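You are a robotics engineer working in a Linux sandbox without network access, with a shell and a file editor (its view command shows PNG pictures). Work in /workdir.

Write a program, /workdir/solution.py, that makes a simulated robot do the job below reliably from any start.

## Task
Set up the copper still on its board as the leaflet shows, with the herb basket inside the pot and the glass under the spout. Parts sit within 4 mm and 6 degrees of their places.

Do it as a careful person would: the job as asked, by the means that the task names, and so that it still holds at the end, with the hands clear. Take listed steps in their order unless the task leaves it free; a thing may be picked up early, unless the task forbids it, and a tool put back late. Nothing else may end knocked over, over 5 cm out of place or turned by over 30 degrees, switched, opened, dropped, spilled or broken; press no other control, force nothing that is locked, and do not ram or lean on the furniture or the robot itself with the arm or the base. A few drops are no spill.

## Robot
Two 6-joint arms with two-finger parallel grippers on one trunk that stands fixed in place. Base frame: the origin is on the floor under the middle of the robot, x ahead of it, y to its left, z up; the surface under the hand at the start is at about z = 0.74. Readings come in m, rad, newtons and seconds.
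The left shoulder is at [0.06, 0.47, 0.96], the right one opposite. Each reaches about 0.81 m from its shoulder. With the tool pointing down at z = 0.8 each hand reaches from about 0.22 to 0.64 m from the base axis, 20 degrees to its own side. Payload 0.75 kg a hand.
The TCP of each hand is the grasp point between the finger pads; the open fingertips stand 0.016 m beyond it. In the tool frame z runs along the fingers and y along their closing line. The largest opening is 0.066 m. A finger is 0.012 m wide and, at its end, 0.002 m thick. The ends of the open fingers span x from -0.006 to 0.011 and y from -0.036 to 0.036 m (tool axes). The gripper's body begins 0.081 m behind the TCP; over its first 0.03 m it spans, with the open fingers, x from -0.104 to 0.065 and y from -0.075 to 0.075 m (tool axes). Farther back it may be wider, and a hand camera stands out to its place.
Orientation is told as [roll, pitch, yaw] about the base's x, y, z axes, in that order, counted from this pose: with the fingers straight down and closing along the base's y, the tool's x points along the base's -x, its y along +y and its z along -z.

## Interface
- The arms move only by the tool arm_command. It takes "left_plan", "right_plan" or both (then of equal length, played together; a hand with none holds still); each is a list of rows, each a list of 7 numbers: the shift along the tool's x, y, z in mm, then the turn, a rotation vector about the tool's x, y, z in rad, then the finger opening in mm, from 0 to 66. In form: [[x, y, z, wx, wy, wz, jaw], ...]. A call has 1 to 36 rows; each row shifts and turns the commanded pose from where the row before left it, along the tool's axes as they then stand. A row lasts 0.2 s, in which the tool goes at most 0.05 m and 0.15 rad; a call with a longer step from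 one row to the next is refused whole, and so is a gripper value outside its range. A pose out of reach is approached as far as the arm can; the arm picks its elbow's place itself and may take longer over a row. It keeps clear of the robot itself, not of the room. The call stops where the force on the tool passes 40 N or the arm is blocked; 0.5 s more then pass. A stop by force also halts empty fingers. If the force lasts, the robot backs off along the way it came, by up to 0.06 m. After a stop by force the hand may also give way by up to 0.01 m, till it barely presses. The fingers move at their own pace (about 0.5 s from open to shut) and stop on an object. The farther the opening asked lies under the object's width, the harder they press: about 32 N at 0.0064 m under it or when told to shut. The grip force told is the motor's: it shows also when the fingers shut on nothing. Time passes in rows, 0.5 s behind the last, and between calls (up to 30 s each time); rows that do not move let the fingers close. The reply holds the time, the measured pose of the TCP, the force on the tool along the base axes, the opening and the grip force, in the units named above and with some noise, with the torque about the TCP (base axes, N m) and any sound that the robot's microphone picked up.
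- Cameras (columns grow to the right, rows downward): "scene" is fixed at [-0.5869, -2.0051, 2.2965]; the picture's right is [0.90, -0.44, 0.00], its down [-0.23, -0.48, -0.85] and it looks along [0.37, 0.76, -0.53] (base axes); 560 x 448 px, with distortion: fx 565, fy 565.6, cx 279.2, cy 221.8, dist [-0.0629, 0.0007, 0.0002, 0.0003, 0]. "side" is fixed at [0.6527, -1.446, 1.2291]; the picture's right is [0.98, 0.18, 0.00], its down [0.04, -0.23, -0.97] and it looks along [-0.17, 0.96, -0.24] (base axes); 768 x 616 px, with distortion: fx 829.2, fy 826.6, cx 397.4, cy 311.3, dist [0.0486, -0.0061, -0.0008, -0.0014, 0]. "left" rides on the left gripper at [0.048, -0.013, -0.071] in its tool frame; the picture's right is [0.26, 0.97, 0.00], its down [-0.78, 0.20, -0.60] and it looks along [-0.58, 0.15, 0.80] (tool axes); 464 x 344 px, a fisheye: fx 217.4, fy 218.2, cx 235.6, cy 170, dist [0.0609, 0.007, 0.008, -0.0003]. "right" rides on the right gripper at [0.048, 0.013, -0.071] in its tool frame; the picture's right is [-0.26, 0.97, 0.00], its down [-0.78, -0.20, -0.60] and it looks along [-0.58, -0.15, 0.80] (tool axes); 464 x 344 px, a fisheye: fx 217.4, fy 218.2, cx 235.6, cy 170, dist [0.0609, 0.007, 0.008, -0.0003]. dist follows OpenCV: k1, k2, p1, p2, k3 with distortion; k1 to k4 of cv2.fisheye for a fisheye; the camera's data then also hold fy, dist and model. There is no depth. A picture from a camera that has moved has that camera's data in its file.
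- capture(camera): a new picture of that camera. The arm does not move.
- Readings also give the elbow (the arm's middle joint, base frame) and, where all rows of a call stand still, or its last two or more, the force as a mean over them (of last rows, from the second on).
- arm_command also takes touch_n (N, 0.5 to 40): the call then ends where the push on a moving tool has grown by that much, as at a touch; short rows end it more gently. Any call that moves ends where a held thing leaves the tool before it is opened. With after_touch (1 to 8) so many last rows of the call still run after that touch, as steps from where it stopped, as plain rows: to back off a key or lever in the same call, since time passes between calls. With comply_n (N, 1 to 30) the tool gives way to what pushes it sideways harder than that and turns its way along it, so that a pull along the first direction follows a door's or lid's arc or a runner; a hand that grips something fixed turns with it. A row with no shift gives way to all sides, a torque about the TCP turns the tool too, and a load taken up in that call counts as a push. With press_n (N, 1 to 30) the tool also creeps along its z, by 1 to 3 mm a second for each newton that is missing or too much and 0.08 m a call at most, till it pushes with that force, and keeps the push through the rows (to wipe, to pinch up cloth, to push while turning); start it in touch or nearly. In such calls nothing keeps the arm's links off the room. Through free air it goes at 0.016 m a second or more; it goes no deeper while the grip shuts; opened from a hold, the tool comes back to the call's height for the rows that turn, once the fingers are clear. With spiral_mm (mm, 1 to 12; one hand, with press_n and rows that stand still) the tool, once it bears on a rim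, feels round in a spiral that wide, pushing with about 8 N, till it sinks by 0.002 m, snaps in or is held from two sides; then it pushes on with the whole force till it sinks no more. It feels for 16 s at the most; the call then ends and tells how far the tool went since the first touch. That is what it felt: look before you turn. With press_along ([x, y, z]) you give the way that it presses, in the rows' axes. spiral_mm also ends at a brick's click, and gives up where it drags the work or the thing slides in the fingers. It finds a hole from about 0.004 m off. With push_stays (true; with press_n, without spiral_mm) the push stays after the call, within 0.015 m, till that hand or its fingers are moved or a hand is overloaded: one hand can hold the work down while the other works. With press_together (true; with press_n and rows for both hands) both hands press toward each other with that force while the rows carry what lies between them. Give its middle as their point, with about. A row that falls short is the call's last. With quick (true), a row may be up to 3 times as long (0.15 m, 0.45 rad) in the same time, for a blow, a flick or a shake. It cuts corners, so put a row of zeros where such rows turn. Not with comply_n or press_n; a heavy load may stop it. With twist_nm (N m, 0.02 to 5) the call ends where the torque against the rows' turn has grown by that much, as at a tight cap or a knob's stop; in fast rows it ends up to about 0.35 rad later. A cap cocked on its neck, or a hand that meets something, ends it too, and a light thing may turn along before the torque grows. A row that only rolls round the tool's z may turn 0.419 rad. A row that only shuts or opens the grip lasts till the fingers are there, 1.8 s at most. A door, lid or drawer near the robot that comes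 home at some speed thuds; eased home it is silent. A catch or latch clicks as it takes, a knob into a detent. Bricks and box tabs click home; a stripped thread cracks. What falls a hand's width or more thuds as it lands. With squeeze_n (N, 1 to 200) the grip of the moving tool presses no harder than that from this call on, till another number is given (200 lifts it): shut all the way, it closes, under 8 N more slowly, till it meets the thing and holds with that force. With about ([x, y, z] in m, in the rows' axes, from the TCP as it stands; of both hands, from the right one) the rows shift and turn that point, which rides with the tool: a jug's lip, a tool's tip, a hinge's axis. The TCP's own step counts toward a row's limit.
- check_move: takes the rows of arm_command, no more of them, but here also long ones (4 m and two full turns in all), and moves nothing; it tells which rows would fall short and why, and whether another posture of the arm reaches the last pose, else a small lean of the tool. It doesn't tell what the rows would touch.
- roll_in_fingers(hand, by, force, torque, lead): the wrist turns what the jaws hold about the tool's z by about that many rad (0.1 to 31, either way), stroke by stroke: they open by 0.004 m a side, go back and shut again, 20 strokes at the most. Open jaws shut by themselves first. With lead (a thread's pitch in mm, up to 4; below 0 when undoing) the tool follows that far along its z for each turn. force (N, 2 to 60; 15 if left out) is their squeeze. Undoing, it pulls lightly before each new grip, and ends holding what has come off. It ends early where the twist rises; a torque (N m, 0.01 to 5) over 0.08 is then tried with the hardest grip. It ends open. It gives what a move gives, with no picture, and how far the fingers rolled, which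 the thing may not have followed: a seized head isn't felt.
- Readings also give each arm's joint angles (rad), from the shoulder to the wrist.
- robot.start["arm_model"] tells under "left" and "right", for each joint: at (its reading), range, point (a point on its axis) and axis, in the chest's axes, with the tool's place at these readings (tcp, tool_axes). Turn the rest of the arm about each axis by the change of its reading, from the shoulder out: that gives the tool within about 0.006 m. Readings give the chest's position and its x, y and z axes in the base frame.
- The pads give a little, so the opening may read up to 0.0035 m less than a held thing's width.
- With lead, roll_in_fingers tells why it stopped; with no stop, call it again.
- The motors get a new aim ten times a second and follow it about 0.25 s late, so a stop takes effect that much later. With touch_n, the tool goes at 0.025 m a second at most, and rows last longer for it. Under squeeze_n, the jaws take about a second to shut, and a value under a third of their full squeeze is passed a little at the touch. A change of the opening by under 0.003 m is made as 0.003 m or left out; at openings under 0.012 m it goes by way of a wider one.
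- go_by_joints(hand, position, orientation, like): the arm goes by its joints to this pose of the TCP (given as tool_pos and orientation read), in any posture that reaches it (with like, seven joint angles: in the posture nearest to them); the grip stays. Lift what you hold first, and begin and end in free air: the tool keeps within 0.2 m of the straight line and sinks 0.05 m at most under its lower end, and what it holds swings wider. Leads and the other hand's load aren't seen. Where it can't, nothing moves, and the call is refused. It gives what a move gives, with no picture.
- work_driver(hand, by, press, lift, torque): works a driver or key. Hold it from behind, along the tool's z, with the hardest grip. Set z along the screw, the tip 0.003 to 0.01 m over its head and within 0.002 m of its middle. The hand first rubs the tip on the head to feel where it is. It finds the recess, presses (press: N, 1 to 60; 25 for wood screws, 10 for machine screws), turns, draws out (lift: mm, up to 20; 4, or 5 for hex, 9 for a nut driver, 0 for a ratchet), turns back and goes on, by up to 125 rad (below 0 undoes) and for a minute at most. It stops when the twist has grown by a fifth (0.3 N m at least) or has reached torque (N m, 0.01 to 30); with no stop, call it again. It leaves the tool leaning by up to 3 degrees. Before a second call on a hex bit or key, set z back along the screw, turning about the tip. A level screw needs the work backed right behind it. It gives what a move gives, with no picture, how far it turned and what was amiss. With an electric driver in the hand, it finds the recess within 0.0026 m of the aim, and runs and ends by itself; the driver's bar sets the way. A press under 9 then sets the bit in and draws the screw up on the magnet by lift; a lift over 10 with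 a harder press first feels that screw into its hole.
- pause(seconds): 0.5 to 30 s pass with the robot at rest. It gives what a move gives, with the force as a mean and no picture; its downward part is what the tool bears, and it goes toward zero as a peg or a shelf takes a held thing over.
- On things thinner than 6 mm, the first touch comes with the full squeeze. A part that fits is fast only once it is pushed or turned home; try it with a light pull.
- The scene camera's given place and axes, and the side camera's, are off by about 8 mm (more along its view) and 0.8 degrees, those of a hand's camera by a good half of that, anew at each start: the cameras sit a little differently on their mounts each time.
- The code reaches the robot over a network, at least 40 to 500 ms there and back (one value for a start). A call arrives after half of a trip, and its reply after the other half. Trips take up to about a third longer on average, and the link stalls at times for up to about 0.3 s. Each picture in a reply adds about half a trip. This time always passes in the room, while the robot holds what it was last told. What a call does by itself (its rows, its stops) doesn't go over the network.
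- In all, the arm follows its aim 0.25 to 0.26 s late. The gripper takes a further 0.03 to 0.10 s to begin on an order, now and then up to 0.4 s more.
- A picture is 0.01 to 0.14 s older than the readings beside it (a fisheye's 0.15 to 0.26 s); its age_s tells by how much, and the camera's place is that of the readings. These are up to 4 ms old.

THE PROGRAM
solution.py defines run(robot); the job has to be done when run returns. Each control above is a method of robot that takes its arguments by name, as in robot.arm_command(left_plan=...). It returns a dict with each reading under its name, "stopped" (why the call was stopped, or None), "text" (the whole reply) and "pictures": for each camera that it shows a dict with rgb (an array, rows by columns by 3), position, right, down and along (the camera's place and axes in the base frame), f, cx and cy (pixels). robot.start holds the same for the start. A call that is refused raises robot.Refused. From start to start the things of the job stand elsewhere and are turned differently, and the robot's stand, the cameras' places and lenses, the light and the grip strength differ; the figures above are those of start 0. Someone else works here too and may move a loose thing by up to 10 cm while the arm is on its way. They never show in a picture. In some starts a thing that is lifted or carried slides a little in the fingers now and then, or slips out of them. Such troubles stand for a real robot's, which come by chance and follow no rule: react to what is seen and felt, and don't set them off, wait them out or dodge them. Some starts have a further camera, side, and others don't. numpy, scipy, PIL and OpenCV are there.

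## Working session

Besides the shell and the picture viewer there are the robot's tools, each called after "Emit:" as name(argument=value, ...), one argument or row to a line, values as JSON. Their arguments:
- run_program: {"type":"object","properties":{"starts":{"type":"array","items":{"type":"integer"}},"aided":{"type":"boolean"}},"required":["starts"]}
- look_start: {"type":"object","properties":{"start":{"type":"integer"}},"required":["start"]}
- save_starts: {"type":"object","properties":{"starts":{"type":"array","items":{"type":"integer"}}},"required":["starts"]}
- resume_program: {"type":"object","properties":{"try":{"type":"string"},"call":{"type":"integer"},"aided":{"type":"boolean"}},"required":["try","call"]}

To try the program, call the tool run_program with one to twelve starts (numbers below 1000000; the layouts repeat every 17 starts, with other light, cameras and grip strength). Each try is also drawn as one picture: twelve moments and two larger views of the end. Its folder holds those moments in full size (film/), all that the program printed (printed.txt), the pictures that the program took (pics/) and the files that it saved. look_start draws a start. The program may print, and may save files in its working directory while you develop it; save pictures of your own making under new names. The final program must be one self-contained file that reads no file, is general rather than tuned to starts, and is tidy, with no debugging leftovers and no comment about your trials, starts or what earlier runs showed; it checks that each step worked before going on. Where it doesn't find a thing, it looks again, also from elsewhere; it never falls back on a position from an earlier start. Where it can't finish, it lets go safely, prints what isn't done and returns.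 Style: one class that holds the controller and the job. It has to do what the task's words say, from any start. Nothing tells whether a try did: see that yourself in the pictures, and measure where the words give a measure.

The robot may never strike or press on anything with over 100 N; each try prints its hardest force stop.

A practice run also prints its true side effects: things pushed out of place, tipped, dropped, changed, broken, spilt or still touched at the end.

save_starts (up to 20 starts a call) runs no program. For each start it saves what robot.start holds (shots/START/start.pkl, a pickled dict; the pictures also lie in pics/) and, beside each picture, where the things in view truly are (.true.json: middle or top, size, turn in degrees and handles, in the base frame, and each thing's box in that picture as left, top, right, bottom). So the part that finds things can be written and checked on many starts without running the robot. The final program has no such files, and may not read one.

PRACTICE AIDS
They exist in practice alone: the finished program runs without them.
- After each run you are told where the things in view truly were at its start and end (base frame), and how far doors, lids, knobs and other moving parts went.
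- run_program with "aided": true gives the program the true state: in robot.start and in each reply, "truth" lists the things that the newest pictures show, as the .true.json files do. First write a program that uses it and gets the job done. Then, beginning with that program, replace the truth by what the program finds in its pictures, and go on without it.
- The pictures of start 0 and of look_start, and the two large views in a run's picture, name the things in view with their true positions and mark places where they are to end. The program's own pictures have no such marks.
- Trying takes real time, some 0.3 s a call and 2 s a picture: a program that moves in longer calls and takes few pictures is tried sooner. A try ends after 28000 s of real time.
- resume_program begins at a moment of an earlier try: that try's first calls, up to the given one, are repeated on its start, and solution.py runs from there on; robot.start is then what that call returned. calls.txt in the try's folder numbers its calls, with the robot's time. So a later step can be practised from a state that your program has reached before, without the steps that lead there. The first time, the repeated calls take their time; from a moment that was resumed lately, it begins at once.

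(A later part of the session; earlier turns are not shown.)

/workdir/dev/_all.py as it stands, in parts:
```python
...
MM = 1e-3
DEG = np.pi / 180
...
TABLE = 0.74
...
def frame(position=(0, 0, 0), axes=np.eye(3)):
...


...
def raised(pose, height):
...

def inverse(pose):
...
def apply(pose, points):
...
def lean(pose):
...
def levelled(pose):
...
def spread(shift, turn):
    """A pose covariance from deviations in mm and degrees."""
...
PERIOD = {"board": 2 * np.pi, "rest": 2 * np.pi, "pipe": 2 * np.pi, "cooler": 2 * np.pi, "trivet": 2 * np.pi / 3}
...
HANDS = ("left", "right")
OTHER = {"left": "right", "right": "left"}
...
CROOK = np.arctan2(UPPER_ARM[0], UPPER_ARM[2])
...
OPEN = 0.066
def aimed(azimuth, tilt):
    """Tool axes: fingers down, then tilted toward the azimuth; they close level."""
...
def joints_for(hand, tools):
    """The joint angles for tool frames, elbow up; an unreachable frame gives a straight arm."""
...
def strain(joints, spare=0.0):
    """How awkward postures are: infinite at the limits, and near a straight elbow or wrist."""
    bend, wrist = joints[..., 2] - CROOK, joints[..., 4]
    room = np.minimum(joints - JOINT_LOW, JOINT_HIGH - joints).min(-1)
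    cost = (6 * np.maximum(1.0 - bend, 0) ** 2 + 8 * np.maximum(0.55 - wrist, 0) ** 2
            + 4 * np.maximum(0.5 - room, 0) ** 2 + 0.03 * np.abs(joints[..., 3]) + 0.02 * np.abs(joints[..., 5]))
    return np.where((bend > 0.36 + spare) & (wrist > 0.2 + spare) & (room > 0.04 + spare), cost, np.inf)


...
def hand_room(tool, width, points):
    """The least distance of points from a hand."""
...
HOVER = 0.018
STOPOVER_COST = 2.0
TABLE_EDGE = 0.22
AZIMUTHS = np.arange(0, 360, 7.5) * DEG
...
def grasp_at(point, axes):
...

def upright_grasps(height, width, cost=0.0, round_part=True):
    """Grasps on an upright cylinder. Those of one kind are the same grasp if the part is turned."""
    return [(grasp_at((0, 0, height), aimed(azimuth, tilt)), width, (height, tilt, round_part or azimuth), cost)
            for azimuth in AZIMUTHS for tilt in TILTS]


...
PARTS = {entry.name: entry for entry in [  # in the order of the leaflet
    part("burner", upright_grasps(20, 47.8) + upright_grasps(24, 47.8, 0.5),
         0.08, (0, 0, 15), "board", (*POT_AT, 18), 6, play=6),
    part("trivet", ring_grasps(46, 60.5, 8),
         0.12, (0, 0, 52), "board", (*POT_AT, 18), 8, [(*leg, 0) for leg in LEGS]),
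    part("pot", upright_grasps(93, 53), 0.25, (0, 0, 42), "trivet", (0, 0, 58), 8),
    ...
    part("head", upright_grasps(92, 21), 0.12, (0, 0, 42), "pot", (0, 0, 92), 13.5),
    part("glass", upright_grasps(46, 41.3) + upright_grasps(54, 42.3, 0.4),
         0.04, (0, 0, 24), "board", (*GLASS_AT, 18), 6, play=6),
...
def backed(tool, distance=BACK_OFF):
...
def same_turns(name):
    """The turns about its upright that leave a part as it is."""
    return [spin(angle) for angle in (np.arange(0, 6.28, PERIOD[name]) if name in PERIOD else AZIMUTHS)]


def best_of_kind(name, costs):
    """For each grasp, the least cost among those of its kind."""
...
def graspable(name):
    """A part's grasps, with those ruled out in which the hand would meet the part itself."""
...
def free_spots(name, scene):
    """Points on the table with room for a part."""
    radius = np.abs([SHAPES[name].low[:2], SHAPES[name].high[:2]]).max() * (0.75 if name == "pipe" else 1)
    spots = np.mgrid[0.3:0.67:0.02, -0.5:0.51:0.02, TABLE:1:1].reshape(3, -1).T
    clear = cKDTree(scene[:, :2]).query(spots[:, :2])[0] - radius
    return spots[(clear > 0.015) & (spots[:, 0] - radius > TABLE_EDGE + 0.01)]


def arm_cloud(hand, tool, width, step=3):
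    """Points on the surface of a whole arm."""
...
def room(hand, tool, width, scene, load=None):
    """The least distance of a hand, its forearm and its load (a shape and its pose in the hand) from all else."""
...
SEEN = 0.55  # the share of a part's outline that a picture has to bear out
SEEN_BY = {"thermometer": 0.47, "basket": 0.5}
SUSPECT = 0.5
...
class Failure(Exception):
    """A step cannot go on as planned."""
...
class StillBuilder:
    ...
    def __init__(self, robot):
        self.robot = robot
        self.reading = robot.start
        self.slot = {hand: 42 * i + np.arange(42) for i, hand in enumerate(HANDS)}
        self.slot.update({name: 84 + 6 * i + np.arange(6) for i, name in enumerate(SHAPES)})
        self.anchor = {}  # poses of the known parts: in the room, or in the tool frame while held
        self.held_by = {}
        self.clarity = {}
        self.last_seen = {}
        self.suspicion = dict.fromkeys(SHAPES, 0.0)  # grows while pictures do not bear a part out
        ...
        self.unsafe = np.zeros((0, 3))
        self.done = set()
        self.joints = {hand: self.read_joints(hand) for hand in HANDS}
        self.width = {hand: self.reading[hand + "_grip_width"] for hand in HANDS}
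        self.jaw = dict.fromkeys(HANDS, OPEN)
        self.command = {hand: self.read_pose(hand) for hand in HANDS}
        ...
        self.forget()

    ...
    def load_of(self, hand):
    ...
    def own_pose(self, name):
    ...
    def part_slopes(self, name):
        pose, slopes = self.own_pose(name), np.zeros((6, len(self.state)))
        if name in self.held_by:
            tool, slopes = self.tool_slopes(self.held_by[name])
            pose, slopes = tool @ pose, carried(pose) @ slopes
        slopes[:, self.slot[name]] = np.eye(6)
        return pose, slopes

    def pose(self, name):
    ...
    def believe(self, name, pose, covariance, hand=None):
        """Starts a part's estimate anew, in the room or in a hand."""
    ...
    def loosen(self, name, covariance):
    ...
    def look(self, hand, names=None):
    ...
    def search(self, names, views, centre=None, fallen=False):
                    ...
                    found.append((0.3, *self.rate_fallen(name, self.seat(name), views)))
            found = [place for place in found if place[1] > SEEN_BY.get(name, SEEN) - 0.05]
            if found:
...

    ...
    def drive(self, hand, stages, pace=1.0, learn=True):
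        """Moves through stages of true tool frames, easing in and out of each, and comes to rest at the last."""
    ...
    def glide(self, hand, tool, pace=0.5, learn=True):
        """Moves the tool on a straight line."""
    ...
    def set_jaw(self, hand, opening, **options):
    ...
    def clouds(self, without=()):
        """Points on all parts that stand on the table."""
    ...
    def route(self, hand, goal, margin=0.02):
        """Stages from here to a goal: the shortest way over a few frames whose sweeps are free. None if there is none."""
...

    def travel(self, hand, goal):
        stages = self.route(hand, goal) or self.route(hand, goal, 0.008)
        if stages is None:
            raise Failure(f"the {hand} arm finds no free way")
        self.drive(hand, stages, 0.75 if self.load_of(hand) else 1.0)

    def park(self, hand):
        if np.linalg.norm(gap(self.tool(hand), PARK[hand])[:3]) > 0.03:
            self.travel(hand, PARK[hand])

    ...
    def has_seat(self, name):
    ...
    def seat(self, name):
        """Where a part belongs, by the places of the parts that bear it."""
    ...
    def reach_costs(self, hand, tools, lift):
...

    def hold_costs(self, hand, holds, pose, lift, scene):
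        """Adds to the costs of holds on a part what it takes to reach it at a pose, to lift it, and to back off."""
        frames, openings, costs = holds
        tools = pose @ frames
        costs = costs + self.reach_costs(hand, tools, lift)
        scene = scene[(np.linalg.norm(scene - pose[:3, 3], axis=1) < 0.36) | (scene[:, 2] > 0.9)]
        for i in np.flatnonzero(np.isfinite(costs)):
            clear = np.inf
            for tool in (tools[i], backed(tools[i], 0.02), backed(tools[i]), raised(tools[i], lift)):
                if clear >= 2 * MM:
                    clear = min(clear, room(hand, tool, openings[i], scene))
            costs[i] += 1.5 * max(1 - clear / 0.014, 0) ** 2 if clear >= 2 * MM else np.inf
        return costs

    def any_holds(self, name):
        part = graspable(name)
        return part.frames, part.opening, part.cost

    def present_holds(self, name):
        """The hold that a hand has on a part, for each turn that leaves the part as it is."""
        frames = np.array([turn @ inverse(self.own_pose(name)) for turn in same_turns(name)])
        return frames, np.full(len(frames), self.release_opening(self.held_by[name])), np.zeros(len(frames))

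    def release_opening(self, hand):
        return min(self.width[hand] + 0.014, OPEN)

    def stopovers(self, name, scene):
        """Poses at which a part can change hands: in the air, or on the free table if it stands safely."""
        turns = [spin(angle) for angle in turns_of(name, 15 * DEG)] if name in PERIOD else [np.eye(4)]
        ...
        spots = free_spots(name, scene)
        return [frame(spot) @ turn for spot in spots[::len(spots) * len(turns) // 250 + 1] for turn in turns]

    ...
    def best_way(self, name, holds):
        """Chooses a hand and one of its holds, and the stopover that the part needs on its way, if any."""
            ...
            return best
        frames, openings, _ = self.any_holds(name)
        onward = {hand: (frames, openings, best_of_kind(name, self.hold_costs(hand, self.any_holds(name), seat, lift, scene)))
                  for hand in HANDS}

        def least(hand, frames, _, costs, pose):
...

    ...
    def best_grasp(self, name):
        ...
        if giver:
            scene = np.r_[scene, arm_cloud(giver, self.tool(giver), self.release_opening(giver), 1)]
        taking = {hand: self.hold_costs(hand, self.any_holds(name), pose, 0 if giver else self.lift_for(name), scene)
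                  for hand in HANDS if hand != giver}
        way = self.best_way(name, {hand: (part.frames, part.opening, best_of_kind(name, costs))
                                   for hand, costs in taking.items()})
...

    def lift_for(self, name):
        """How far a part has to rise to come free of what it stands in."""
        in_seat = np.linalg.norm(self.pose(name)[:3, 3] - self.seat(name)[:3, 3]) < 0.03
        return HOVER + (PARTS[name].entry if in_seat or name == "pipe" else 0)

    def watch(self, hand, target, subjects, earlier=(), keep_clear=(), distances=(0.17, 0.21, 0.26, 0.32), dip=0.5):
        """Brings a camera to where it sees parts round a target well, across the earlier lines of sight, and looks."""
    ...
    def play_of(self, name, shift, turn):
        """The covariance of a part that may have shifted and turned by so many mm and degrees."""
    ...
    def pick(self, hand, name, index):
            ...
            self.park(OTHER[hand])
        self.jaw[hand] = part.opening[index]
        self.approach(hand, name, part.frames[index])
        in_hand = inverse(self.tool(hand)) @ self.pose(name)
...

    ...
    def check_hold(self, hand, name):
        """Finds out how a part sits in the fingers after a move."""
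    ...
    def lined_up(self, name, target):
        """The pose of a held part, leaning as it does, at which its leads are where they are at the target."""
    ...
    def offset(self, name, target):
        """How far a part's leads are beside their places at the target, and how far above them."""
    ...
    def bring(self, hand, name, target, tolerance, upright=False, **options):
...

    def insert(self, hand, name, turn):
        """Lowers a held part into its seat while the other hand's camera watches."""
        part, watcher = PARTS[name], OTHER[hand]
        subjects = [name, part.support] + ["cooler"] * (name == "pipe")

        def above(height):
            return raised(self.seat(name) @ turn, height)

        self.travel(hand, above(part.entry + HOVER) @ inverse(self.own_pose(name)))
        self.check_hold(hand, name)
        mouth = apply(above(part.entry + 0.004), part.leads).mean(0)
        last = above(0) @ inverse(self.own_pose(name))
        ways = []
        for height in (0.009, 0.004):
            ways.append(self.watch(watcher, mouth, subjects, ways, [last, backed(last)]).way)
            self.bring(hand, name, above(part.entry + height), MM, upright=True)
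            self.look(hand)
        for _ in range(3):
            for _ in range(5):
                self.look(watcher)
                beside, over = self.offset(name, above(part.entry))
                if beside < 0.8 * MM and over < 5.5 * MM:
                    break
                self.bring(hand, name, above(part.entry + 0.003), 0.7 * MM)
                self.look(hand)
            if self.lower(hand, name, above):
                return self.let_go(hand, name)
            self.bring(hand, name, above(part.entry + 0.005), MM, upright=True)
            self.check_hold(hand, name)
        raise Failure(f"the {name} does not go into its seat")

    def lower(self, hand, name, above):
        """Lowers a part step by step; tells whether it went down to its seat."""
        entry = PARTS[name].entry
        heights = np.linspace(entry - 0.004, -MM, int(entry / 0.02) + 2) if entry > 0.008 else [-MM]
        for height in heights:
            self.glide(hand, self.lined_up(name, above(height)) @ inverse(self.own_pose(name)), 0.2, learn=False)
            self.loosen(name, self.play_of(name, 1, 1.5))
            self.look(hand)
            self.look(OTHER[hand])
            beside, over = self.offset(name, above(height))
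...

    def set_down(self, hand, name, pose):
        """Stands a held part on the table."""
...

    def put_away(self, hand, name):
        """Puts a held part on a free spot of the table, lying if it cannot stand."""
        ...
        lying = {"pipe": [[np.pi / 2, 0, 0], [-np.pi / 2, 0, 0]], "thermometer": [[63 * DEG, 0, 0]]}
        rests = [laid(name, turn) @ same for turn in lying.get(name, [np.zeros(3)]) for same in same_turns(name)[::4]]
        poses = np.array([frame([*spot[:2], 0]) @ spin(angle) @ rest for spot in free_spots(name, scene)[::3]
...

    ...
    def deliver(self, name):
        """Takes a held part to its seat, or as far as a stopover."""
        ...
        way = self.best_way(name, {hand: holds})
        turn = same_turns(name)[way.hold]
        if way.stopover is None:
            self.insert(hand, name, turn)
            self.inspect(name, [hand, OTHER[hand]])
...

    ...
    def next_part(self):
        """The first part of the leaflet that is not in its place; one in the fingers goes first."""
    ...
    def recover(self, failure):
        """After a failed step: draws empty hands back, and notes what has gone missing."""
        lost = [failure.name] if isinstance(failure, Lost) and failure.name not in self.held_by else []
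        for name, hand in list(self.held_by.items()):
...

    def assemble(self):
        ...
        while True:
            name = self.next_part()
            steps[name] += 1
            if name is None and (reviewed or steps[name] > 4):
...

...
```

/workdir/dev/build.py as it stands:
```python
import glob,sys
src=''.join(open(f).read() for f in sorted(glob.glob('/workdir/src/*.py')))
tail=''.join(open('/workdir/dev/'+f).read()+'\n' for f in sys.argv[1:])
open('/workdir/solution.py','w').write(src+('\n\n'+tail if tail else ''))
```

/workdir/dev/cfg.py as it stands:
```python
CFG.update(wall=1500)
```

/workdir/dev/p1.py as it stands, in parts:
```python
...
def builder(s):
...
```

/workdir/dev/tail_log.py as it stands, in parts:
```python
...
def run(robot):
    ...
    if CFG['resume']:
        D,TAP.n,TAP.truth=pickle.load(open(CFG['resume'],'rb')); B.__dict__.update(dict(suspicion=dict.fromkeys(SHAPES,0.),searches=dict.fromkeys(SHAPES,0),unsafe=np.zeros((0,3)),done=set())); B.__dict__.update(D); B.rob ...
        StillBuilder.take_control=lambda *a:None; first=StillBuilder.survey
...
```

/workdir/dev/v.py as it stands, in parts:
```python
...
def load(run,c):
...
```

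View /workdir/runs/009_start7/film/00_0s.png

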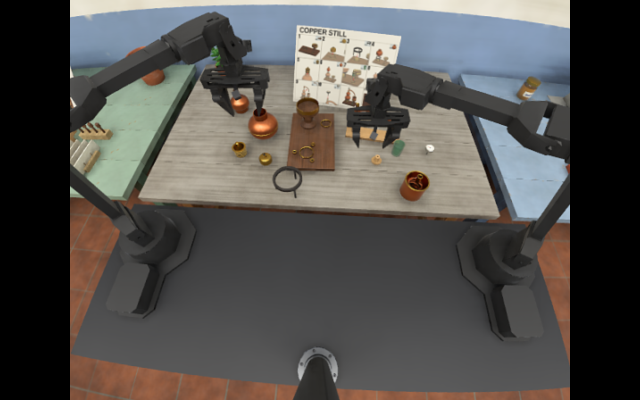

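```bash
cd /workdir; export OMP_NUM_THREADS=1 OPENBLAS_NUM_THREADS=1; cat > dev/p5.py <<'E'
from p1 import *
B=builder(7); n='glass'
for m in PARTS:
    if m==n: break
    B.believe(m,B.seat(m),spread(1,1))
sc=B.clouds([n]); S=frame(B.seat(n)[:3,3]); h='right'
print('     ',' '.join('%12d'%t for t in range(45,91,7)))
for az in range(5,70,5):
    row=[]
    for t in range(45,91,7):
        T=S@grasp_at((0,0,50),aimed(az*DEG,t*DEG)); q=joints_for(h,T)
        row.append('%3.0f %3.0f %2.0f'%(q[1]*100,(q[2]-CROOK)*100,q[4]*100)+'%3.0f'%(1e3*min(room(h,x,.052,sc) for x in (T,raised(T,.012)))))
    print('%5d'%az,'|'.join(row))
print(pickle.load(open('shots/7/start.pkl','rb'))['arm_model']['right'] if 0 else [j['range'] for j in pickle.load(open('shots/7/start.pkl','rb'))['arm_model']['right']['joints']])
E
python dev/p5.py
```

```text
                45           52           59           66           73           80           87
    5 138   0 102 -6|141   0 94 -5|144   0 88 -9|148   0 83 -8|152   0 80 -9|156   0 80 -9|160   0 83 -9
   10 138   0 97 -5|141   0 87 -5|144   0 79 -8|136  25 68 -8|135  34 67 -9|139  35 71 -9|146  29 76 -9
   15 138   0 92 -2|141   0 81 -5|130  29 62 -8|126  44 55 -9|127  50 56 -9|131  52 63 -9|137  48 71 -9
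   20 138   0 87 -1|133  16 68 -4|123  43 49 -5|121  55 43 -8|122  61 47 -7|126  62 56 -7|132  59 67 -8
   25 138   0 83  2|125  31 56  0|119  52 38 -2|118  63 32 -3|119  68 39 -3|123  70 51 -3|129  67 63 -4
   30 138   0 81  2|122  39 48  0|116  57 28 -2|115  68 22 -2|117  73 32 -2|121  75 46  0|126  72 60 -4
   35 138   0 79 -2|120  43 43 -4|115  60 20 -8|114  70 12 -8|115  76 27 -8|119  77 43 -8|125  75 59 -6
   40 138   0 78 -5|119  44 41 -8|114  61 16 -9|113  71  6 -9|115  77 25 -9|119  78 42 -9|124  76 58 -9
   45 138   0 79 -1|120  43 42 -7|115  61 19 -9|114  71 11 -9|115  76 27 -9|119  78 43 -9|125  75 59 -9
   50 138   0 80  3|121  39 47 -3|116  58 27 -9|115  68 21 -9|117  74 31 -9|120  75 46 -9|126  73 60 -9
   55 138   0 83  5|125  32 55  1|118  53 36 -7|117  63 31 -9|119  69 38 -9|122  70 50 -9|128  68 63 -9
   60 138   0 87 -1|132  19 66 -1|122  44 47 -4|121  56 42 -9|122  62 46 -9|126  63 55 -9|132  60 66 -9
   65 138   0 91 -4|141   0 80-11|129  31 60-13|126  46 53-15|127  52 55-17|130  53 62-17|137  50 71-15Traceback (most recent call last):
  File "/workdir/dev/p5.py", line 14, in <module>
    print(pickle.load(open('shots/7/start.pkl','rb'))['arm_model']['right'] if 0 else [j['range'] for j in pickle.load(open('shots/7/start.pkl','rb'))['arm_model']['right']['joints']])
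                                                                                                           ~~~~~~~~~~~~~~~~~~~~~~~~~~~~~~~~~~~~~~~~~~~~~~~~~~~~~~~~~~~~~~~~~^^^^^^^^^^
KeyError: 'joints'
```

```bash
cd /workdir; cat > dev/ed.py <<'E'
def sub(f,a,b):
    f='/workdir/src/'+[x for x in __import__('os').listdir('/workdir/src') if x.startswith(f)][0]
    s=open(f).read(); assert s.count(a)==1,(f,a,s.count(a)); open(f,'w').write(s.replace(a,b))
def rep(f,a,b,new):
    f='/workdir/src/'+[x for x in __import__('os').listdir('/workdir/src') if x.startswith(f)][0]
    s=open(f).read(); i=s.index(a); j=s.index(b,i+1) if b else len(s); open(f,'w').write(s[:i]+new+s[j:])
E
cd dev; python - <<'E'
from ed import *
sub('3','''            + 4 * np.maximum(0.5 - room, 0) ** 2 + 0.03''','''            + 4 * np.maximum(0.5 - room, 0) ** 2 + (room < 0.04) + 0.03''')
sub('3','(wrist > 0.2 + spare) & (room > 0.04 + spare)','(wrist > 0.2 + spare) & (room > 0.012 + spare)')
sub('5','def upright_grasps(height, width, cost=0.0, round_part=True):','def upright_grasps(height, width, cost=0.0, round_part=True, azimuths=AZIMUTHS):')
sub('5','''(height, tilt, round_part or azimuth), cost)
            for azimuth in AZIMUTHS for''','''(height, tilt, round_part or azimuth), cost)
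            for azimuth in azimuths for''')
sub('5','TILTS = ','FINE_TURNS = np.arange(0, 360, 3.75) * DEG\nTILTS = ')
sub('5','upright_grasps(46, 41.3) + upright_grasps(54, 42.3, 0.4),','upright_grasps(44, 41.2) + upright_grasps(51, 42, 0.3, azimuths=FINE_TURNS),')
sub('5','if name in PERIOD else AZIMUTHS)]','if name in PERIOD else FINE_TURNS)]')
sub('5','STOPOVER_COST = ','LEAST_RELEASE = 0.005  # the least by which the fingers open to let go\nSTOPOVER_COST = ')
sub('6e','same_turns(name)[::4]]','same_turns(name)[::8]]')
rep('6d','    def hold_costs','    def stopovers','''    def hold_costs(self, hand, holds, pose, lift, scene):
        """Adds to the costs of holds on a part what it takes to reach it at a pose, to lift it, and to back off."""
        frames, openings, costs = holds
        tools = pose @ frames
        costs = costs + self.reach_costs(hand, tools, lift)
        for failed in self.shunned[hand]:
            costs += 1.5 * np.exp(-((tools - failed) ** 2 * [3, 3, 3, 300]).sum((1, 2)))
        scene = scene[(np.linalg.norm(scene - pose[:3, 3], axis=1) < 0.36) | (scene[:, 2] > 0.9)]
        for i in np.flatnonzero(np.isfinite(costs)):
            clear = np.inf
            for tool in (tools[i], backed(tools[i], 0.02), backed(tools[i]), raised(tools[i], lift)):
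                if clear > 0:
                    clear = min(clear, room(hand, tool, openings[i], scene))
            costs[i] += 2.5 * max(1 - clear / 0.016, 0) ** 2 + 2 * (clear < 2 * MM) if clear > 0 else np.inf
        return costs

    def present_holds(self, name):
        """The hold that a hand has on a part, for each turn that leaves the part as it is."""
        frames = np.array([turn @ inverse(self.own_pose(name)) for turn in same_turns(name)])
        return frames, np.full(len(frames), self.width[self.held_by[name]] + LEAST_RELEASE), np.zeros(len(frames))

    def release_opening(self, hand):
        """How wide the fingers may open where they are."""
        scene = self.scene(hand, [self.load_of(hand)])
        openings = np.minimum(self.width[hand] + np.array([0.014, 0.011, 0.008, LEAST_RELEASE]), OPEN)
        return next((wide for wide in openings if hand_room(self.tool(hand), wide, scene) > 2 * MM), openings[-1])

''')
sub('6d','''        frames, openings, _ = self.any_holds(name)
        onward = {hand: (frames, openings, best_of_kind(name, self.hold_costs(hand, self.any_holds(name), seat, lift, scene)))
                  for hand in HANDS}
''','''        part, onward = graspable(name), {}
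        for hand in HANDS:
            placing = self.hold_costs(hand, (part.frames, part.width + LEAST_RELEASE, part.cost), seat, lift, scene)
            onward[hand] = part.frames, part.opening, best_of_kind(name, placing)
''')
sub('6d','''        taking = {hand: self.hold_costs(hand, self.any_holds(name), pose, 0 if giver else self.lift_for(name), scene)
                  for hand in HANDS if hand != giver}
        way = self.best_way(name, {hand: (part.frames, part.opening, best_of_kind(name, costs))''','''        holds, lift = (part.frames, part.opening, part.cost), 0 if giver else self.lift_for(name)
        taking = {hand: self.hold_costs(hand, holds, pose, lift, scene) for hand in HANDS if hand != giver}
        way = self.best_way(name, {hand: (part.frames, part.width + LEAST_RELEASE, best_of_kind(name, costs))''')
sub('6d','arm_cloud(giver, self.tool(giver), self.release_opening(giver), 1)','arm_cloud(giver, self.tool(giver), self.width[giver] + LEAST_RELEASE, 1)')
sub('6d','len(turns) // 250 + 1]','len(turns) // 1200 + 1]')
sub('5','-0.5:0.51:0.02, TABLE','-0.44:0.45:0.02, TABLE')
sub('6d','''        in_seat = np.linalg''','''        in_seat = self.has_seat(name) and np.linalg''')
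sub('6a','''        self.done = set()
''','''        self.done = set()
        self.attempt = None  # the hand and the tool frame that the present step is after
        self.shunned = {hand: [] for hand in HANDS}
''')
rep('6c','    def travel','    def park','''    def travel(self, hand, goal):
        for margin, pace in ((0.02, 1.0), (0.012, 0.8), (0.007, 0.6), (0.003, 0.4)):
            stages = self.route(hand, goal, margin)
            if stages:
                return self.drive(hand, stages, min(pace, 0.75) if self.load_of(hand) else pace)
        raise Failure(f"the {hand} arm finds no free way")

''')
sub('6e','''        self.jaw[hand] = part.opening[index]
''','''        self.jaw[hand], self.attempt = part.opening[index], (hand, self.pose(name) @ part.frames[index])
''')
sub('6e','''        turn = same_turns(name)[way.hold]
''','''        turn = same_turns(name)[way.hold]
        self.attempt = hand, (self.seat(name) if way.stopover is None else way.stopover) @ holds[0][way.hold]
''')
sub('6e','''        lost = [failure.name]''','''        if self.attempt:
            self.shunned[self.attempt[0]].append(self.attempt[1])
        lost = [failure.name]''')
sub('6e','''            name = self.next_part()
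            steps''','''            name, self.attempt = self.next_part(), None
            steps''')
sub('6e','''        if name in self.held_by:
            return self.deliver(name)
''','''        if name in self.held_by:
            earlier = list(PARTS)[:list(PARTS).index(name)]
            if self.done >= set(earlier) and all(self.suspicion[other] < SUSPECT for other in earlier + ["board"]):
                return self.deliver(name)
            return self.put_away(self.held_by[name], name)
''')
rep('6e','    def insert(','    def set_down','''    def insert(self, hand, name, turn):
        """Lowers a held part into its seat while the other hand's camera watches."""
        part = PARTS[name]
        subjects = [name, part.support] + ["cooler"] * (name == "pipe")
        distances = (0.13,) * (name in ("basket", "thermometer")) + (0.17, 0.21, 0.26, 0.32)

        def above(height):
            return raised(self.seat(name) @ turn, height)

        self.travel(hand, above(part.entry + HOVER) @ inverse(self.own_pose(name)))
        self.check_hold(hand, name)
        mouth = apply(above(part.entry + 0.004), part.leads).mean(0)
        last = above(0) @ inverse(self.own_pose(name))
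        ways = []
        for attempt in range(4):
            ways.append(self.watch(OTHER[hand], mouth, subjects, ways[-1:], [last, backed(last)], distances).way)
            self.bring(hand, name, above(part.entry + (0.004 if attempt else 0.009)), MM, upright=True)
            self.look(hand)
            if attempt and self.line_up(hand, name, subjects, above):
                if self.lower(hand, name, above):
                    return self.let_go(hand, name)
                self.glide(hand, raised(self.tool(hand), 0.007 - self.offset(name, above(part.entry))[1]), 0.3, False)
                self.check_hold(hand, name)
            if max(self.suspicion[subject] for subject in subjects[1:]) > SUSPECT:
                break
        raise Failure(f"the {name} does not go into its seat")

    def line_up(self, hand, name, subjects, above):
        """Brings a part right over its seat; tells whether the watching camera bears that out."""
        entry = PARTS[name].entry
        for _ in range(6):
            fits = self.look(OTHER[hand]).fits
            unsure = [subject for subject in subjects if subject in fits and fits[subject].support < 0.42]
            beside, over = self.offset(name, above(entry))
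            for subject in unsure:
                self.loosen(subject, self.play_of(subject, 2, 5))
            if not unsure:
                if beside < 0.8 * MM and over < 5.5 * MM:
                    break
                self.bring(hand, name, above(entry + 0.003), 0.7 * MM, upright=lean(self.pose(name)) > 2 * DEG)
            self.look(hand)
        return not unsure

    def lower(self, hand, name, above):
        """Lowers a part step by step; tells whether it went down to its seat."""
        entry = PARTS[name].entry
        heights = np.linspace(entry - 0.006, -MM, int(entry / 0.025) + 2) if entry > 0.008 else [-MM]
        for height in heights:
            self.glide(hand, self.lined_up(name, above(height)) @ inverse(self.own_pose(name)), 0.2, learn=False)
            self.loosen(name, self.play_of(name, 1, 1.5))
            self.look(hand)
            self.look(OTHER[hand])
            beside, over = self.offset(name, above(max(height, 0)))
            if beside > 2.8 * MM or over > (4.5 if height > 0 else 3.5) * MM:
                return False
        return True

    def let_go(self, hand, name):
        pose = self.pose(name) if lean(self.pose(name)) > 0.3 else levelled(self.pose(name))
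        self.set_jaw(hand, self.release_opening(hand))
        self.believe(name, pose, spread(1.5, 4 if name == "thermometer" else [1, 1, 2]))
        self.look(hand)
        self.glide(hand, backed(self.tool(hand)))

''')
sub('6a','SEEN_BY = {"thermometer": 0.47, "basket": 0.5}','SEEN_BY = {"basket": 0.5}')
sub('6b','if place[1] > SEEN_BY.get(name, SEEN) - 0.05]','if place[1] > (0.42 if name == "thermometer" else 0.48)]')
E
cd ..; sed -i 's/unsafe=np.zeros((0,3)),done=set())/unsafe=np.zeros((0,3)),done=set(),shunned={h:[] for h in HANDS})/' dev/tail_log.py; export OMP_NUM_THREADS=1 OPENBLAS_NUM_THREADS=1; (python dev/p1.py 7 3 0 1 2 4 5 6 > /tmp/a.txt & sleep 2; python dev/p1.py 8 9 10 11 12 13 14 15 16 > /tmp/b.txt; wait); cat /tmp/a.txt /tmp/b.txt
```

```text
7 38s burn l15:0.4 | triv l8:0.0 | pot l23:0.0 | bask l22:0.0 | head l45:0.0 | glas r68:7.5 | cool r0:2.3 @(0.32,-0.08,0.74) l60:0.1 | pipe r82:0.6 | ther r68:0.4
3 75s burn l15:3.2 @(0.34,-0.02,0.74) r15:0.5 | triv l0:3.2 @(0.38,0.16,0.74) r45:0.2 | pot r68:0.1 | bask r68:0.2 | head r30:0.0 | glas r15:0.1 | cool r0:0.0 | pipe r23:0.1 | ther r52:0.1
0 14s burn l45:1.6 | triv l45:0.4 | pot l60:0.2 | bask l68:0.3 | head l68:0.1 | glas r8:1.1 | cool r15:0.1 | pipe r45:0.1 | ther r60:0.2
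1 15s burn l30:0.6 | triv l30:0.0 | pot l38:0.0 | bask l38:0.1 | head l45:0.0 | glas r38:0.7 | cool r53:0.2 | pipe r38:0.0 | ther r30:0.1
2 41s burn l30:0.7 | triv l30:0.0 | pot l38:0.0 | bask l38:0.1 | head l45:0.0 | glas r45:0.3 | cool r75:0.2 | pipe r90:2.1 | ther l60:0.1
4 42s burn l60:2.8 | triv l45:1.8 | pot l82:0.4 | bask l75:0.5 | head l83:0.3 | glas l38:0.1 | cool r30:0.0 | pipe r23:3.2 @(0.40,-0.07,0.96) l90:0.2 | ther r60:0.2
5 47s burn l60:2.2 | triv l45:1.3 | pot l75:0.4 | bask l68:0.6 | head l82:0.2 | glas l38:0.1 | cool r45:0.1 | pipe r15:3.1 @(0.40,-0.07,0.88) l83:0.2 | ther r7:2.6 @(0.33,-0.11,1.01) l90:0.3
6 16s burn l60:1.0 | triv l38:0.2 | pot l45:0.1 | bask r38:0.0 | head l52:0.1 | glas r38:0.1 | cool r15:0.0 | pipe r38:0.0 | ther r52:0.1
8 53s burn l53:1.0 | triv l38:0.2 | pot l45:0.1 | bask l53:0.2 | head l52:0.1 | glas r15:2.1 | cool r15:0.0 | pipe r75:0.9 | ther r52:0.1
9 23s burn l60:1.6 | triv l45:0.7 | pot l68:0.2 | bask l68:0.3 | head l75:0.2 | glas r15:0.1 | cool r30:0.0 | pipe r90:0.1 | ther l68:0.7
10 21s burn l38:1.0 | triv l38:0.1 | pot l45:0.0 | bask l45:0.1 | head l60:0.1 | glas l15:2.4 | cool r38:0.5 | pipe r52:1.0 | ther r68:0.2
11 16s burn l23:0.5 | triv l15:0.1 | pot l30:0.0 | bask l38:0.1 | head l38:0.0 | glas r15:0.1 | cool r38:0.0 | pipe r30:0.0 | ther r37:0.1
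12 18s burn l30:0.7 | triv l23:0.1 | pot l38:0.0 | bask l38:0.0 | head l45:0.0 | glas r15:0.0 | cool r15:0.0 | pipe r68:0.1 | ther r60:0.2
13 17s burn l15:0.5 | triv l7:0.0 | pot l23:0.0 | bask l52:0.2 | head l30:0.0 | glas r8:0.1 | cool r15:0.0 | pipe r45:0.0 | ther r60:0.2
14 12s burn r30:0.6 | triv l37:0.1 | pot l45:0.1 | bask l45:0.2 | head l82:0.1 | glas r45:0.1 | cool r0:0.0 | pipe r30:0.0 | ther r45:0.1
15 15s burn l23:0.5 | triv l15:0.0 | pot l23:0.0 | bask l38:0.0 | head r60:0.1 | glas r15:0.1 | cool r15:0.1 | pipe r45:0.0 | ther r60:0.1
16 18s burn l30:0.7 | triv l23:0.0 | pot l30:0.0 | bask l38:0.0 | head l45:0.0 | glas r15:0.1 | cool r23:0.0 | pipe r75:0.1 | ther r60:0.2
```

```bash
cd /workdir; python dev/build.py tail_log.py
```

```text
(no output)
```

Emit:
run_program(
  starts=[7,5,3,12],
  aided=true,
)

```text
start 7: the program ran to its end; ended at 601 s after 302 calls; force stops 0; side effects: none; picture: runs/015_start7/film.png
truly, at the start (base frame, m): still board middle [0.551, 0.07, 0.798], turned 2.0 degrees; spirit burner middle [0.44, 0.241, 0.761], turned -7.0 degrees; still trivet middle [0.32, 0.136, 0.773], turned 6.0 degrees; copper still pot middle [0.594, 0.274, 0.792], turned 83.0 degrees; herb basket middle [0.471, 0.346, 0.772], turned -176.0 degrees; onion shaped still head middle [0.732, 0.405, 0.791], turned -30.0 degrees; little green glass middle [0.508, -0.265, 0.767], turned -163.0 degrees; worm cooler middle [0.342, -0.315, 0.788], turned 35.0 degrees; swan neck pipe middle [0.598, -0.172, 0.82], turned -98.0 degrees; dial thermometer middle [0.51, -0.387, 0.761], turned -133.0 degrees; thermometer holder middle [0.465, -0.185, 0.753], turned -90.0 degrees; pipe rest middle [0.597, -0.177, 0.791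], turned -98.0 degrees
truly, at the end (base frame, m): still board middle [0.551, 0.07, 0.798], turned 2.0 degrees; spirit burner middle [0.471, 0.086, 0.779], turned -54.0 degrees; still trivet middle [0.472, 0.085, 0.791], turned 2.0 degrees; copper still pot middle [0.471, 0.085, 0.868], turned 59.0 degrees; herb basket middle [0.472, 0.085, 0.914], turned 19.0 degrees; onion shaped still head middle [0.471, 0.085, 0.959], turned -66.0 degrees; little green glass middle [0.508, -0.265, 0.767], turned -163.0 degrees; worm cooler middle [0.342, -0.315, 0.788], turned 35.0 degrees; swan neck pipe middle [0.598, -0.172, 0.82], turned -98.0 degrees; dial thermometer middle [0.51, -0.387, 0.761], turned -133.0 degrees
Trouble with the basket: the left arm was stopped
Trouble with the glass: no hand can bring the glass to its place
Trouble with the glass: no hand can bring the glass to its place
Trouble with the glass: no hand can bring the glass to its place
Trouble with the glass: no hand can bring the glass to its place
Trouble with the glass: no hand can bring the glass to its place
Trouble with the glass: no hand can bring the glass to its place
Trouble with the glass: no hand can bring the glass to its place
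Trouble with the glass: no hand can bring the glass to its place
Trouble with the glass: no hand can bring the glass to its place
Trouble with the glass: no hand can bring the glass to its place
Trouble with the glass: no hand can bring the glass to its place
Trouble with the glass: no hand can bring the glass to its place
Trouble with the glass: no hand can bring the glass to its place
Trouble with the glass: no hand can bring the glass to its place
Trouble with the glass: no hand can bring the glass to its place
Trouble with the glass: no hand can bring the glass to its place
Giving up: the glass cannot be brought to its place
Not in place: glass, cooler, pipe, thermometer
home: 5 wall 629

start 5: the program ran to its end; ended at 1223 s after 656 calls; force stops 0; side effects: none; picture: runs/015_start5/film.png
truly, at the start (base frame, m): still board middle [0.546, 0.04, 0.798], turned 176.0 degrees; spirit burner middle [0.332, 0.143, 0.761], turned -32.0 degrees; still trivet middle [0.307, 0.375, 0.773], turned 33.0 degrees; copper still pot middle [0.545, 0.291, 0.792], turned -71.0 degrees; herb basket middle [0.699, 0.274, 0.772], turned -147.0 degrees; onion shaped still head middle [0.647, 0.506, 0.791], turned 121.0 degrees; little green glass middle [0.349, -0.112, 0.767], turned -49.0 degrees; worm cooler middle [0.402, -0.396, 0.788], turned -2.0 degrees; swan neck pipe middle [0.595, -0.296, 0.82], turned -66.0 degrees; dial thermometer middle [0.482, -0.321, 0.761], turned 4.0 degrees; thermometer holder middle [0.465, -0.185, 0.753], turned -90.0 degrees
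truly, at the end (base frame, m): still board middle [0.546, 0.04, 0.798], turned 176.0 degrees; spirit burner middle [0.623, 0.017, 0.779], turned 19.0 degrees; still trivet middle [0.623, 0.015, 0.791], turned 176.0 degrees; copper still pot middle [0.623, 0.015, 0.868], turned -56.0 degrees; herb basket middle [0.623, 0.015, 0.914], turned 149.0 degrees; onion shaped still head middle [0.623, 0.015, 0.959], turned 91.0 degrees; little green glass middle [0.469, 0.101, 0.785], turned -42.0 degrees; worm cooler middle [0.464, 0.047, 0.888], turned 177.0 degrees; swan neck pipe middle [0.546, 0.022, 0.988], turned 175.0 degrees; dial thermometer middle [0.621, 0.016, 1.057], turned 6.0 degrees
Trouble with the basket: the basket is not where it was
Trouble with the pipe: the left arm finds no free way
Trouble with the pipe: the left arm finds no free way
The still is set up.
home: 9 wall 1311

start 3: the program ran to its end; ended at 1238 s after 684 calls; force stops 4, the hardest at 40 N; side effects: none; picture: runs/015_start3/film.png
truly, at the start (base frame, m): still board middle [0.494, -0.178, 0.798], turned 177.0 degrees; spirit burner middle [0.447, 0.342, 0.761], turned 155.0 degrees; still trivet middle [0.461, 0.215, 0.773], turned -98.0 degrees; copper still pot middle [0.565, 0.023, 0.792], turned -19.0 degrees; herb basket middle [0.305, 0.223, 0.772], turned -101.0 degrees; onion shaped still head middle [0.42, 0.045, 0.791], turned 69.0 degrees; little green glass middle [0.288, 0.03, 0.767], turned 141.0 degrees; worm cooler middle [0.335, -0.469, 0.788], turned -127.0 degrees; swan neck pipe middle [0.539, -0.409, 0.82], turned -93.0 degrees; dial thermometer middle [0.466, -0.448, 0.761], turned -77.0 degrees; thermometer holder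 middle [0.415, -0.335, 0.753], turned -90.0 degrees; pipe rest middle [0.539, -0.413, 0.791], turned -93.0 degrees
truly, at the end (base frame, m): still board middle [0.495, -0.178, 0.798], turned 177.0 degrees; spirit burner middle [0.571, -0.2, 0.779], turned 39.0 degrees; still trivet middle [0.572, -0.201, 0.791], turned 177.0 degrees; copper still pot middle [0.572, -0.201, 0.868], turned -125.0 degrees; herb basket middle [0.572, -0.201, 0.914], turned -143.0 degrees; onion shaped still head middle [0.571, -0.201, 0.959], turned 11.0 degrees; little green glass middle [0.416, -0.117, 0.785], turned -61.0 degrees; worm cooler middle [0.413, -0.173, 0.888], turned 178.0 degrees; swan neck pipe middle [0.497, -0.196, 0.988], turned 176.0 degrees; dial thermometer middle [0.571, -0.201, 1.057], turned 169.0 degrees; thermometer holder middle [0.415, -0.335, 0.753], turned -90.0 degrees; pipe rest middle [0.538, -0.413, 0.791], turned -93.0 degrees
Trouble with the pot: the right arm was stopped
Trouble with the pot: the right arm was stopped
Trouble with the pot: the right arm was stopped
Trouble with the pot: the right arm was stopped
Trouble with the head: the right arm was stopped
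Trouble with the thermometer: the thermometer is not where it was
The still is set up.
home: 9 wall 1241

start 12: the program ran to its end; ended at 805 s after 463 calls; force stops 0; side effects: none; picture: runs/015_start12/film.png
truly, at the start (base frame, m): still board middle [0.472, -0.06, 0.798], turned -90.0 degrees; spirit burner middle [0.372, 0.265, 0.761], turned 126.0 degrees; still trivet middle [0.609, 0.335, 0.773], turned -169.0 degrees; copper still pot middle [0.489, 0.183, 0.792], turned -81.0 degrees; herb basket middle [0.451, 0.345, 0.772], turned -101.0 degrees; onion shaped still head middle [0.65, 0.129, 0.791], turned -51.0 degrees; little green glass middle [0.329, -0.056, 0.767], turned -9.0 degrees; worm cooler middle [0.317, -0.319, 0.788], turned 157.0 degrees; swan neck pipe middle [0.556, -0.41, 0.82], turned -100.0 degrees; dial thermometer middle [0.613, -0.115, 0.761], turned 2.0 degrees; pipe rest middle [0.555, -0.414, 0.791], turned -100.0 degrees
truly, at the end (base frame, m): still board middle [0.472, -0.06, 0.798], turned -90.0 degrees; spirit burner middle [0.491, 0.018, 0.779], turned 29.0 degrees; still trivet middle [0.49, 0.018, 0.791], turned 150.0 degrees; copper still pot middle [0.489, 0.018, 0.868], turned -62.0 degrees; herb basket middle [0.491, 0.017, 0.914], turned -11.0 degrees; onion shaped still head middle [0.49, 0.018, 0.959], turned -85.0 degrees; little green glass middle [0.416, -0.142, 0.785], turned -65.0 degrees; worm cooler middle [0.473, -0.141, 0.888], turned -91.0 degrees; swan neck pipe middle [0.491, -0.057, 0.988], turned -90.0 degrees; dial thermometer middle [0.491, 0.019, 1.057], turned -17.0 degrees; thermometer holder middle [0.465, -0.285, 0.753], turned -90.0 degrees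; pipe rest middle [0.555, -0.417, 0.791], turned -100.0 degrees
Trouble with the pipe: the left camera finds no place to look from
The still is set up.
home: 9 wall 864
```

```bash
cd /workdir; python dev/sum.py 015 8 | cut -c1-260
```

```text
## 015_start12
  46 burn 89s low2 slide1 sup68/79 (1.1 -0.4 -0.5) 46:l30
  89 triv 77s low1 slide0 sup79/82 (0.2 -0.1 -0.5) yaw -0.1 89:l23
  139 pot 62s low1 slide0 sup64/81 (-0.1 -0.8 0.4) 139:l37
  181 bask 74s low1 slide1 sup56/77 (0.8 0.4 0.1) 181:l38; 215:MOVED pot (-3.0 1.0 0.0); 218:MOVED pot (3.0 -1.0 0.0)
  224 head 62s low1 slide0 sup71/82 (0.5 0.3 -0.4) 224:l45
  264 glas 59s low1 slide0 sup72/88 (-0.9 -0.1 -0.2) 264:r15
  300 cool 81s low1 slide0 sup67/85 (0.1 0.2 0.1) yaw -0.1 300:r15
  354 pipe 94s low1 slide2 sup78/93 (-0.0 -0.5 -0.1) yaw -0.0 354:r67; 366:MOVED rest (0.0 -3.0 0.0); 375:left camera finds no place to look
  409 ther 69s low1 slide1 sup66/77 (1.1 0.5 0.7) 409:r60
  450 revi 41s low0 slide0 sup0/0  
   463 805 END wall 864
## 015_start3
  46 burn 138s low1 slide5 sup36/83 (-0.1 -0.4 0.2) 46:l15; 57:SET_; 67:r15
  106 triv 150s low1 slide0 sup70/81 (0.6 -0.6 -0.4) yaw -0.2 106:l0; 121:SET_; 133:r30
  196 pot 96s low1 slide1 sup70/80 (-1.0 0.1 0.6) 196:r67; 211:!the force on the tool passed its lim; 211:right arm was stopped; 212:!stops so far: 1, the hardest at 40 N; 213:!stops so far: 1, the hardest at 40 N; 214:!the force on the tool passed its lim; 21
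  254 bask 147s low1 slide2 sup39/81 (1.4 0.6 -0.1) 254:l0; 255:!stops so far: 4, the hardest at 40 N; 256:!stops so far: 4, the hardest at 40 N; 258:!stops so far: 4, the hardest at 40 N; 260:!stops so far: 4, the hardest at 40 N; 261:!stops so far: 4, the ha
  356 head 143s low1 slide0 sup68/73 (-0.8 -0.2 0.1) 356:r30; 357:!stops so far: 4, the hardest at 40 N; 358:!stops so far: 4, the hardest at 40 N; 360:!stops so far: 4, the hardest at 40 N; 362:!stops so far: 4, the hardest at 40 N; 363:!stops so far: 4, the 
  433 glas 102s low1 slide0 sup70/96 (-0.7 0.2 0.1) 433:r15; 434:!stops so far: 4, the hardest at 40 N; 435:!stops so far: 4, the hardest at 40 N; 437:!stops so far: 4, the hardest at 40 N; 439:!stops so far: 4, the hardest at 40 N; 440:!stops so far: 4, the h
  497 cool 72s low1 slide0 sup77/83 (0.4 0.3 -0.1) yaw 0.3 497:r7; 498:!stops so far: 4, the hardest at 40 N; 499:!stops so far: 4, the hardest at 40 N; 501:!stops so far: 4, the hardest at 40 N; 503:!stops so far: 4, the hardest at 40 N; 504:!stops so far: 4,
  540 pipe 81s low1 slide1 sup74/85 (-0.3 0.5 -0.2) yaw 0.2 540:r23; 541:!stops so far: 4, the hardest at 40 N; 542:!stops so far: 4, the hardest at 40 N; 544:!stops so far: 4, the hardest at 40 N; 546:!stops so far: 4, the hardest at 40 N; 548:!stops so far: 
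  591 ther 152s low1 slide1 sup27/74 (0.0 0.3 0.3) 591:r45; 592:!stops so far: 4, the hardest at 40 N; 593:!stops so far: 4, the hardest at 40 N; 595:!stops so far: 4, the hardest at 40 N; 597:!stops so far: 4, the hardest at 40 N; 598:!stops so far: 4, the ha
  669 revi 55s low0 slide0 sup0/0  670:!stops so far: 4, the hardest at 40 N; 671:!stops so far: 4, the hardest at 40 N; 673:!stops so far: 4, the hardest at 40 N; 675:!stops so far: 4, the hardest at 40 N; 676:!stops so far: 4, the hardest at 40 N; 678:!stops
   684 1238 END wall 1241
## 015_start5
  46 burn 85s low1 slide1 sup63/79 (-0.6 1.4 -0.5) 46:l60
  79 triv 93s low1 slide0 sup68/78 (-0.2 -0.2 -0.3) yaw 0.7 79:l45
  136 pot 85s low1 slide0 sup68/78 (-0.5 1.0 0.1) 136:l83
  191 bask 113s low1 slide1 sup14/69 (1.3 -1.1 0.5) 191:l75; 196:MOVED basket (33.0 52.0 0.0); 197:basket is not where it was; 201:FIND; 207:l75
  253 head 103s low2 slide1 sup69/79 (-0.4 0.0 0.2) 253:l83
  312 glas 71s low1 slide1 sup43/79 (-0.3 0.6 -0.2) 312:l37
  349 cool 83s low1 slide0 sup67/76 (-0.3 0.6 1.2) yaw -0.6 349:r45
  397 pipe 183s low1 slide36 sup72/85 (0.7 -0.6 -0.3) yaw -0.3 397:r15; 412:l83; 429:left arm finds no free way; 431:left arm finds no free way; 435:r82
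  485 ther 250s low2 slide1 sup62/78 (-1.1 0.8 1.4) 485:r8; 501:l90; 576:l86
  642 revi 52s low0 slide0 sup0/0  
   656 1223 END wall 1311
## 015_start7
  46 burn 74s low1 slide0 sup63/80 (-0.5 0.4 -0.3) 46:l15
  79 triv 50s low1 slide0 sup76/84 (0.1 -0.9 -0.6) yaw 0.2 79:l8
  110 pot 63s low1 slide1 sup68/74 (-0.3 0.0 0.5) 110:l22
  154 bask 129s low1 slide1 sup32/82 (1.1 -0.9 0.1) 154:l22; 167:!the held thing left the tool; the co; 167:left arm was stopped; 172:FIND; 179:l48
  222 head 71s low1 slide5 sup47/83 (-0.5 1.3 -0.3) 222:l53
  266 glas 116s low0 slide0 sup0/0  266:no hand can bring glass to its pla; 270:no hand can bring glass to its pla; 272:no hand can bring glass to its pla; 274:no hand can bring glass to its pla; 276:no hand can bring glass to its pla; 278:no hand can bring gl
   302 601 END wall 629
```

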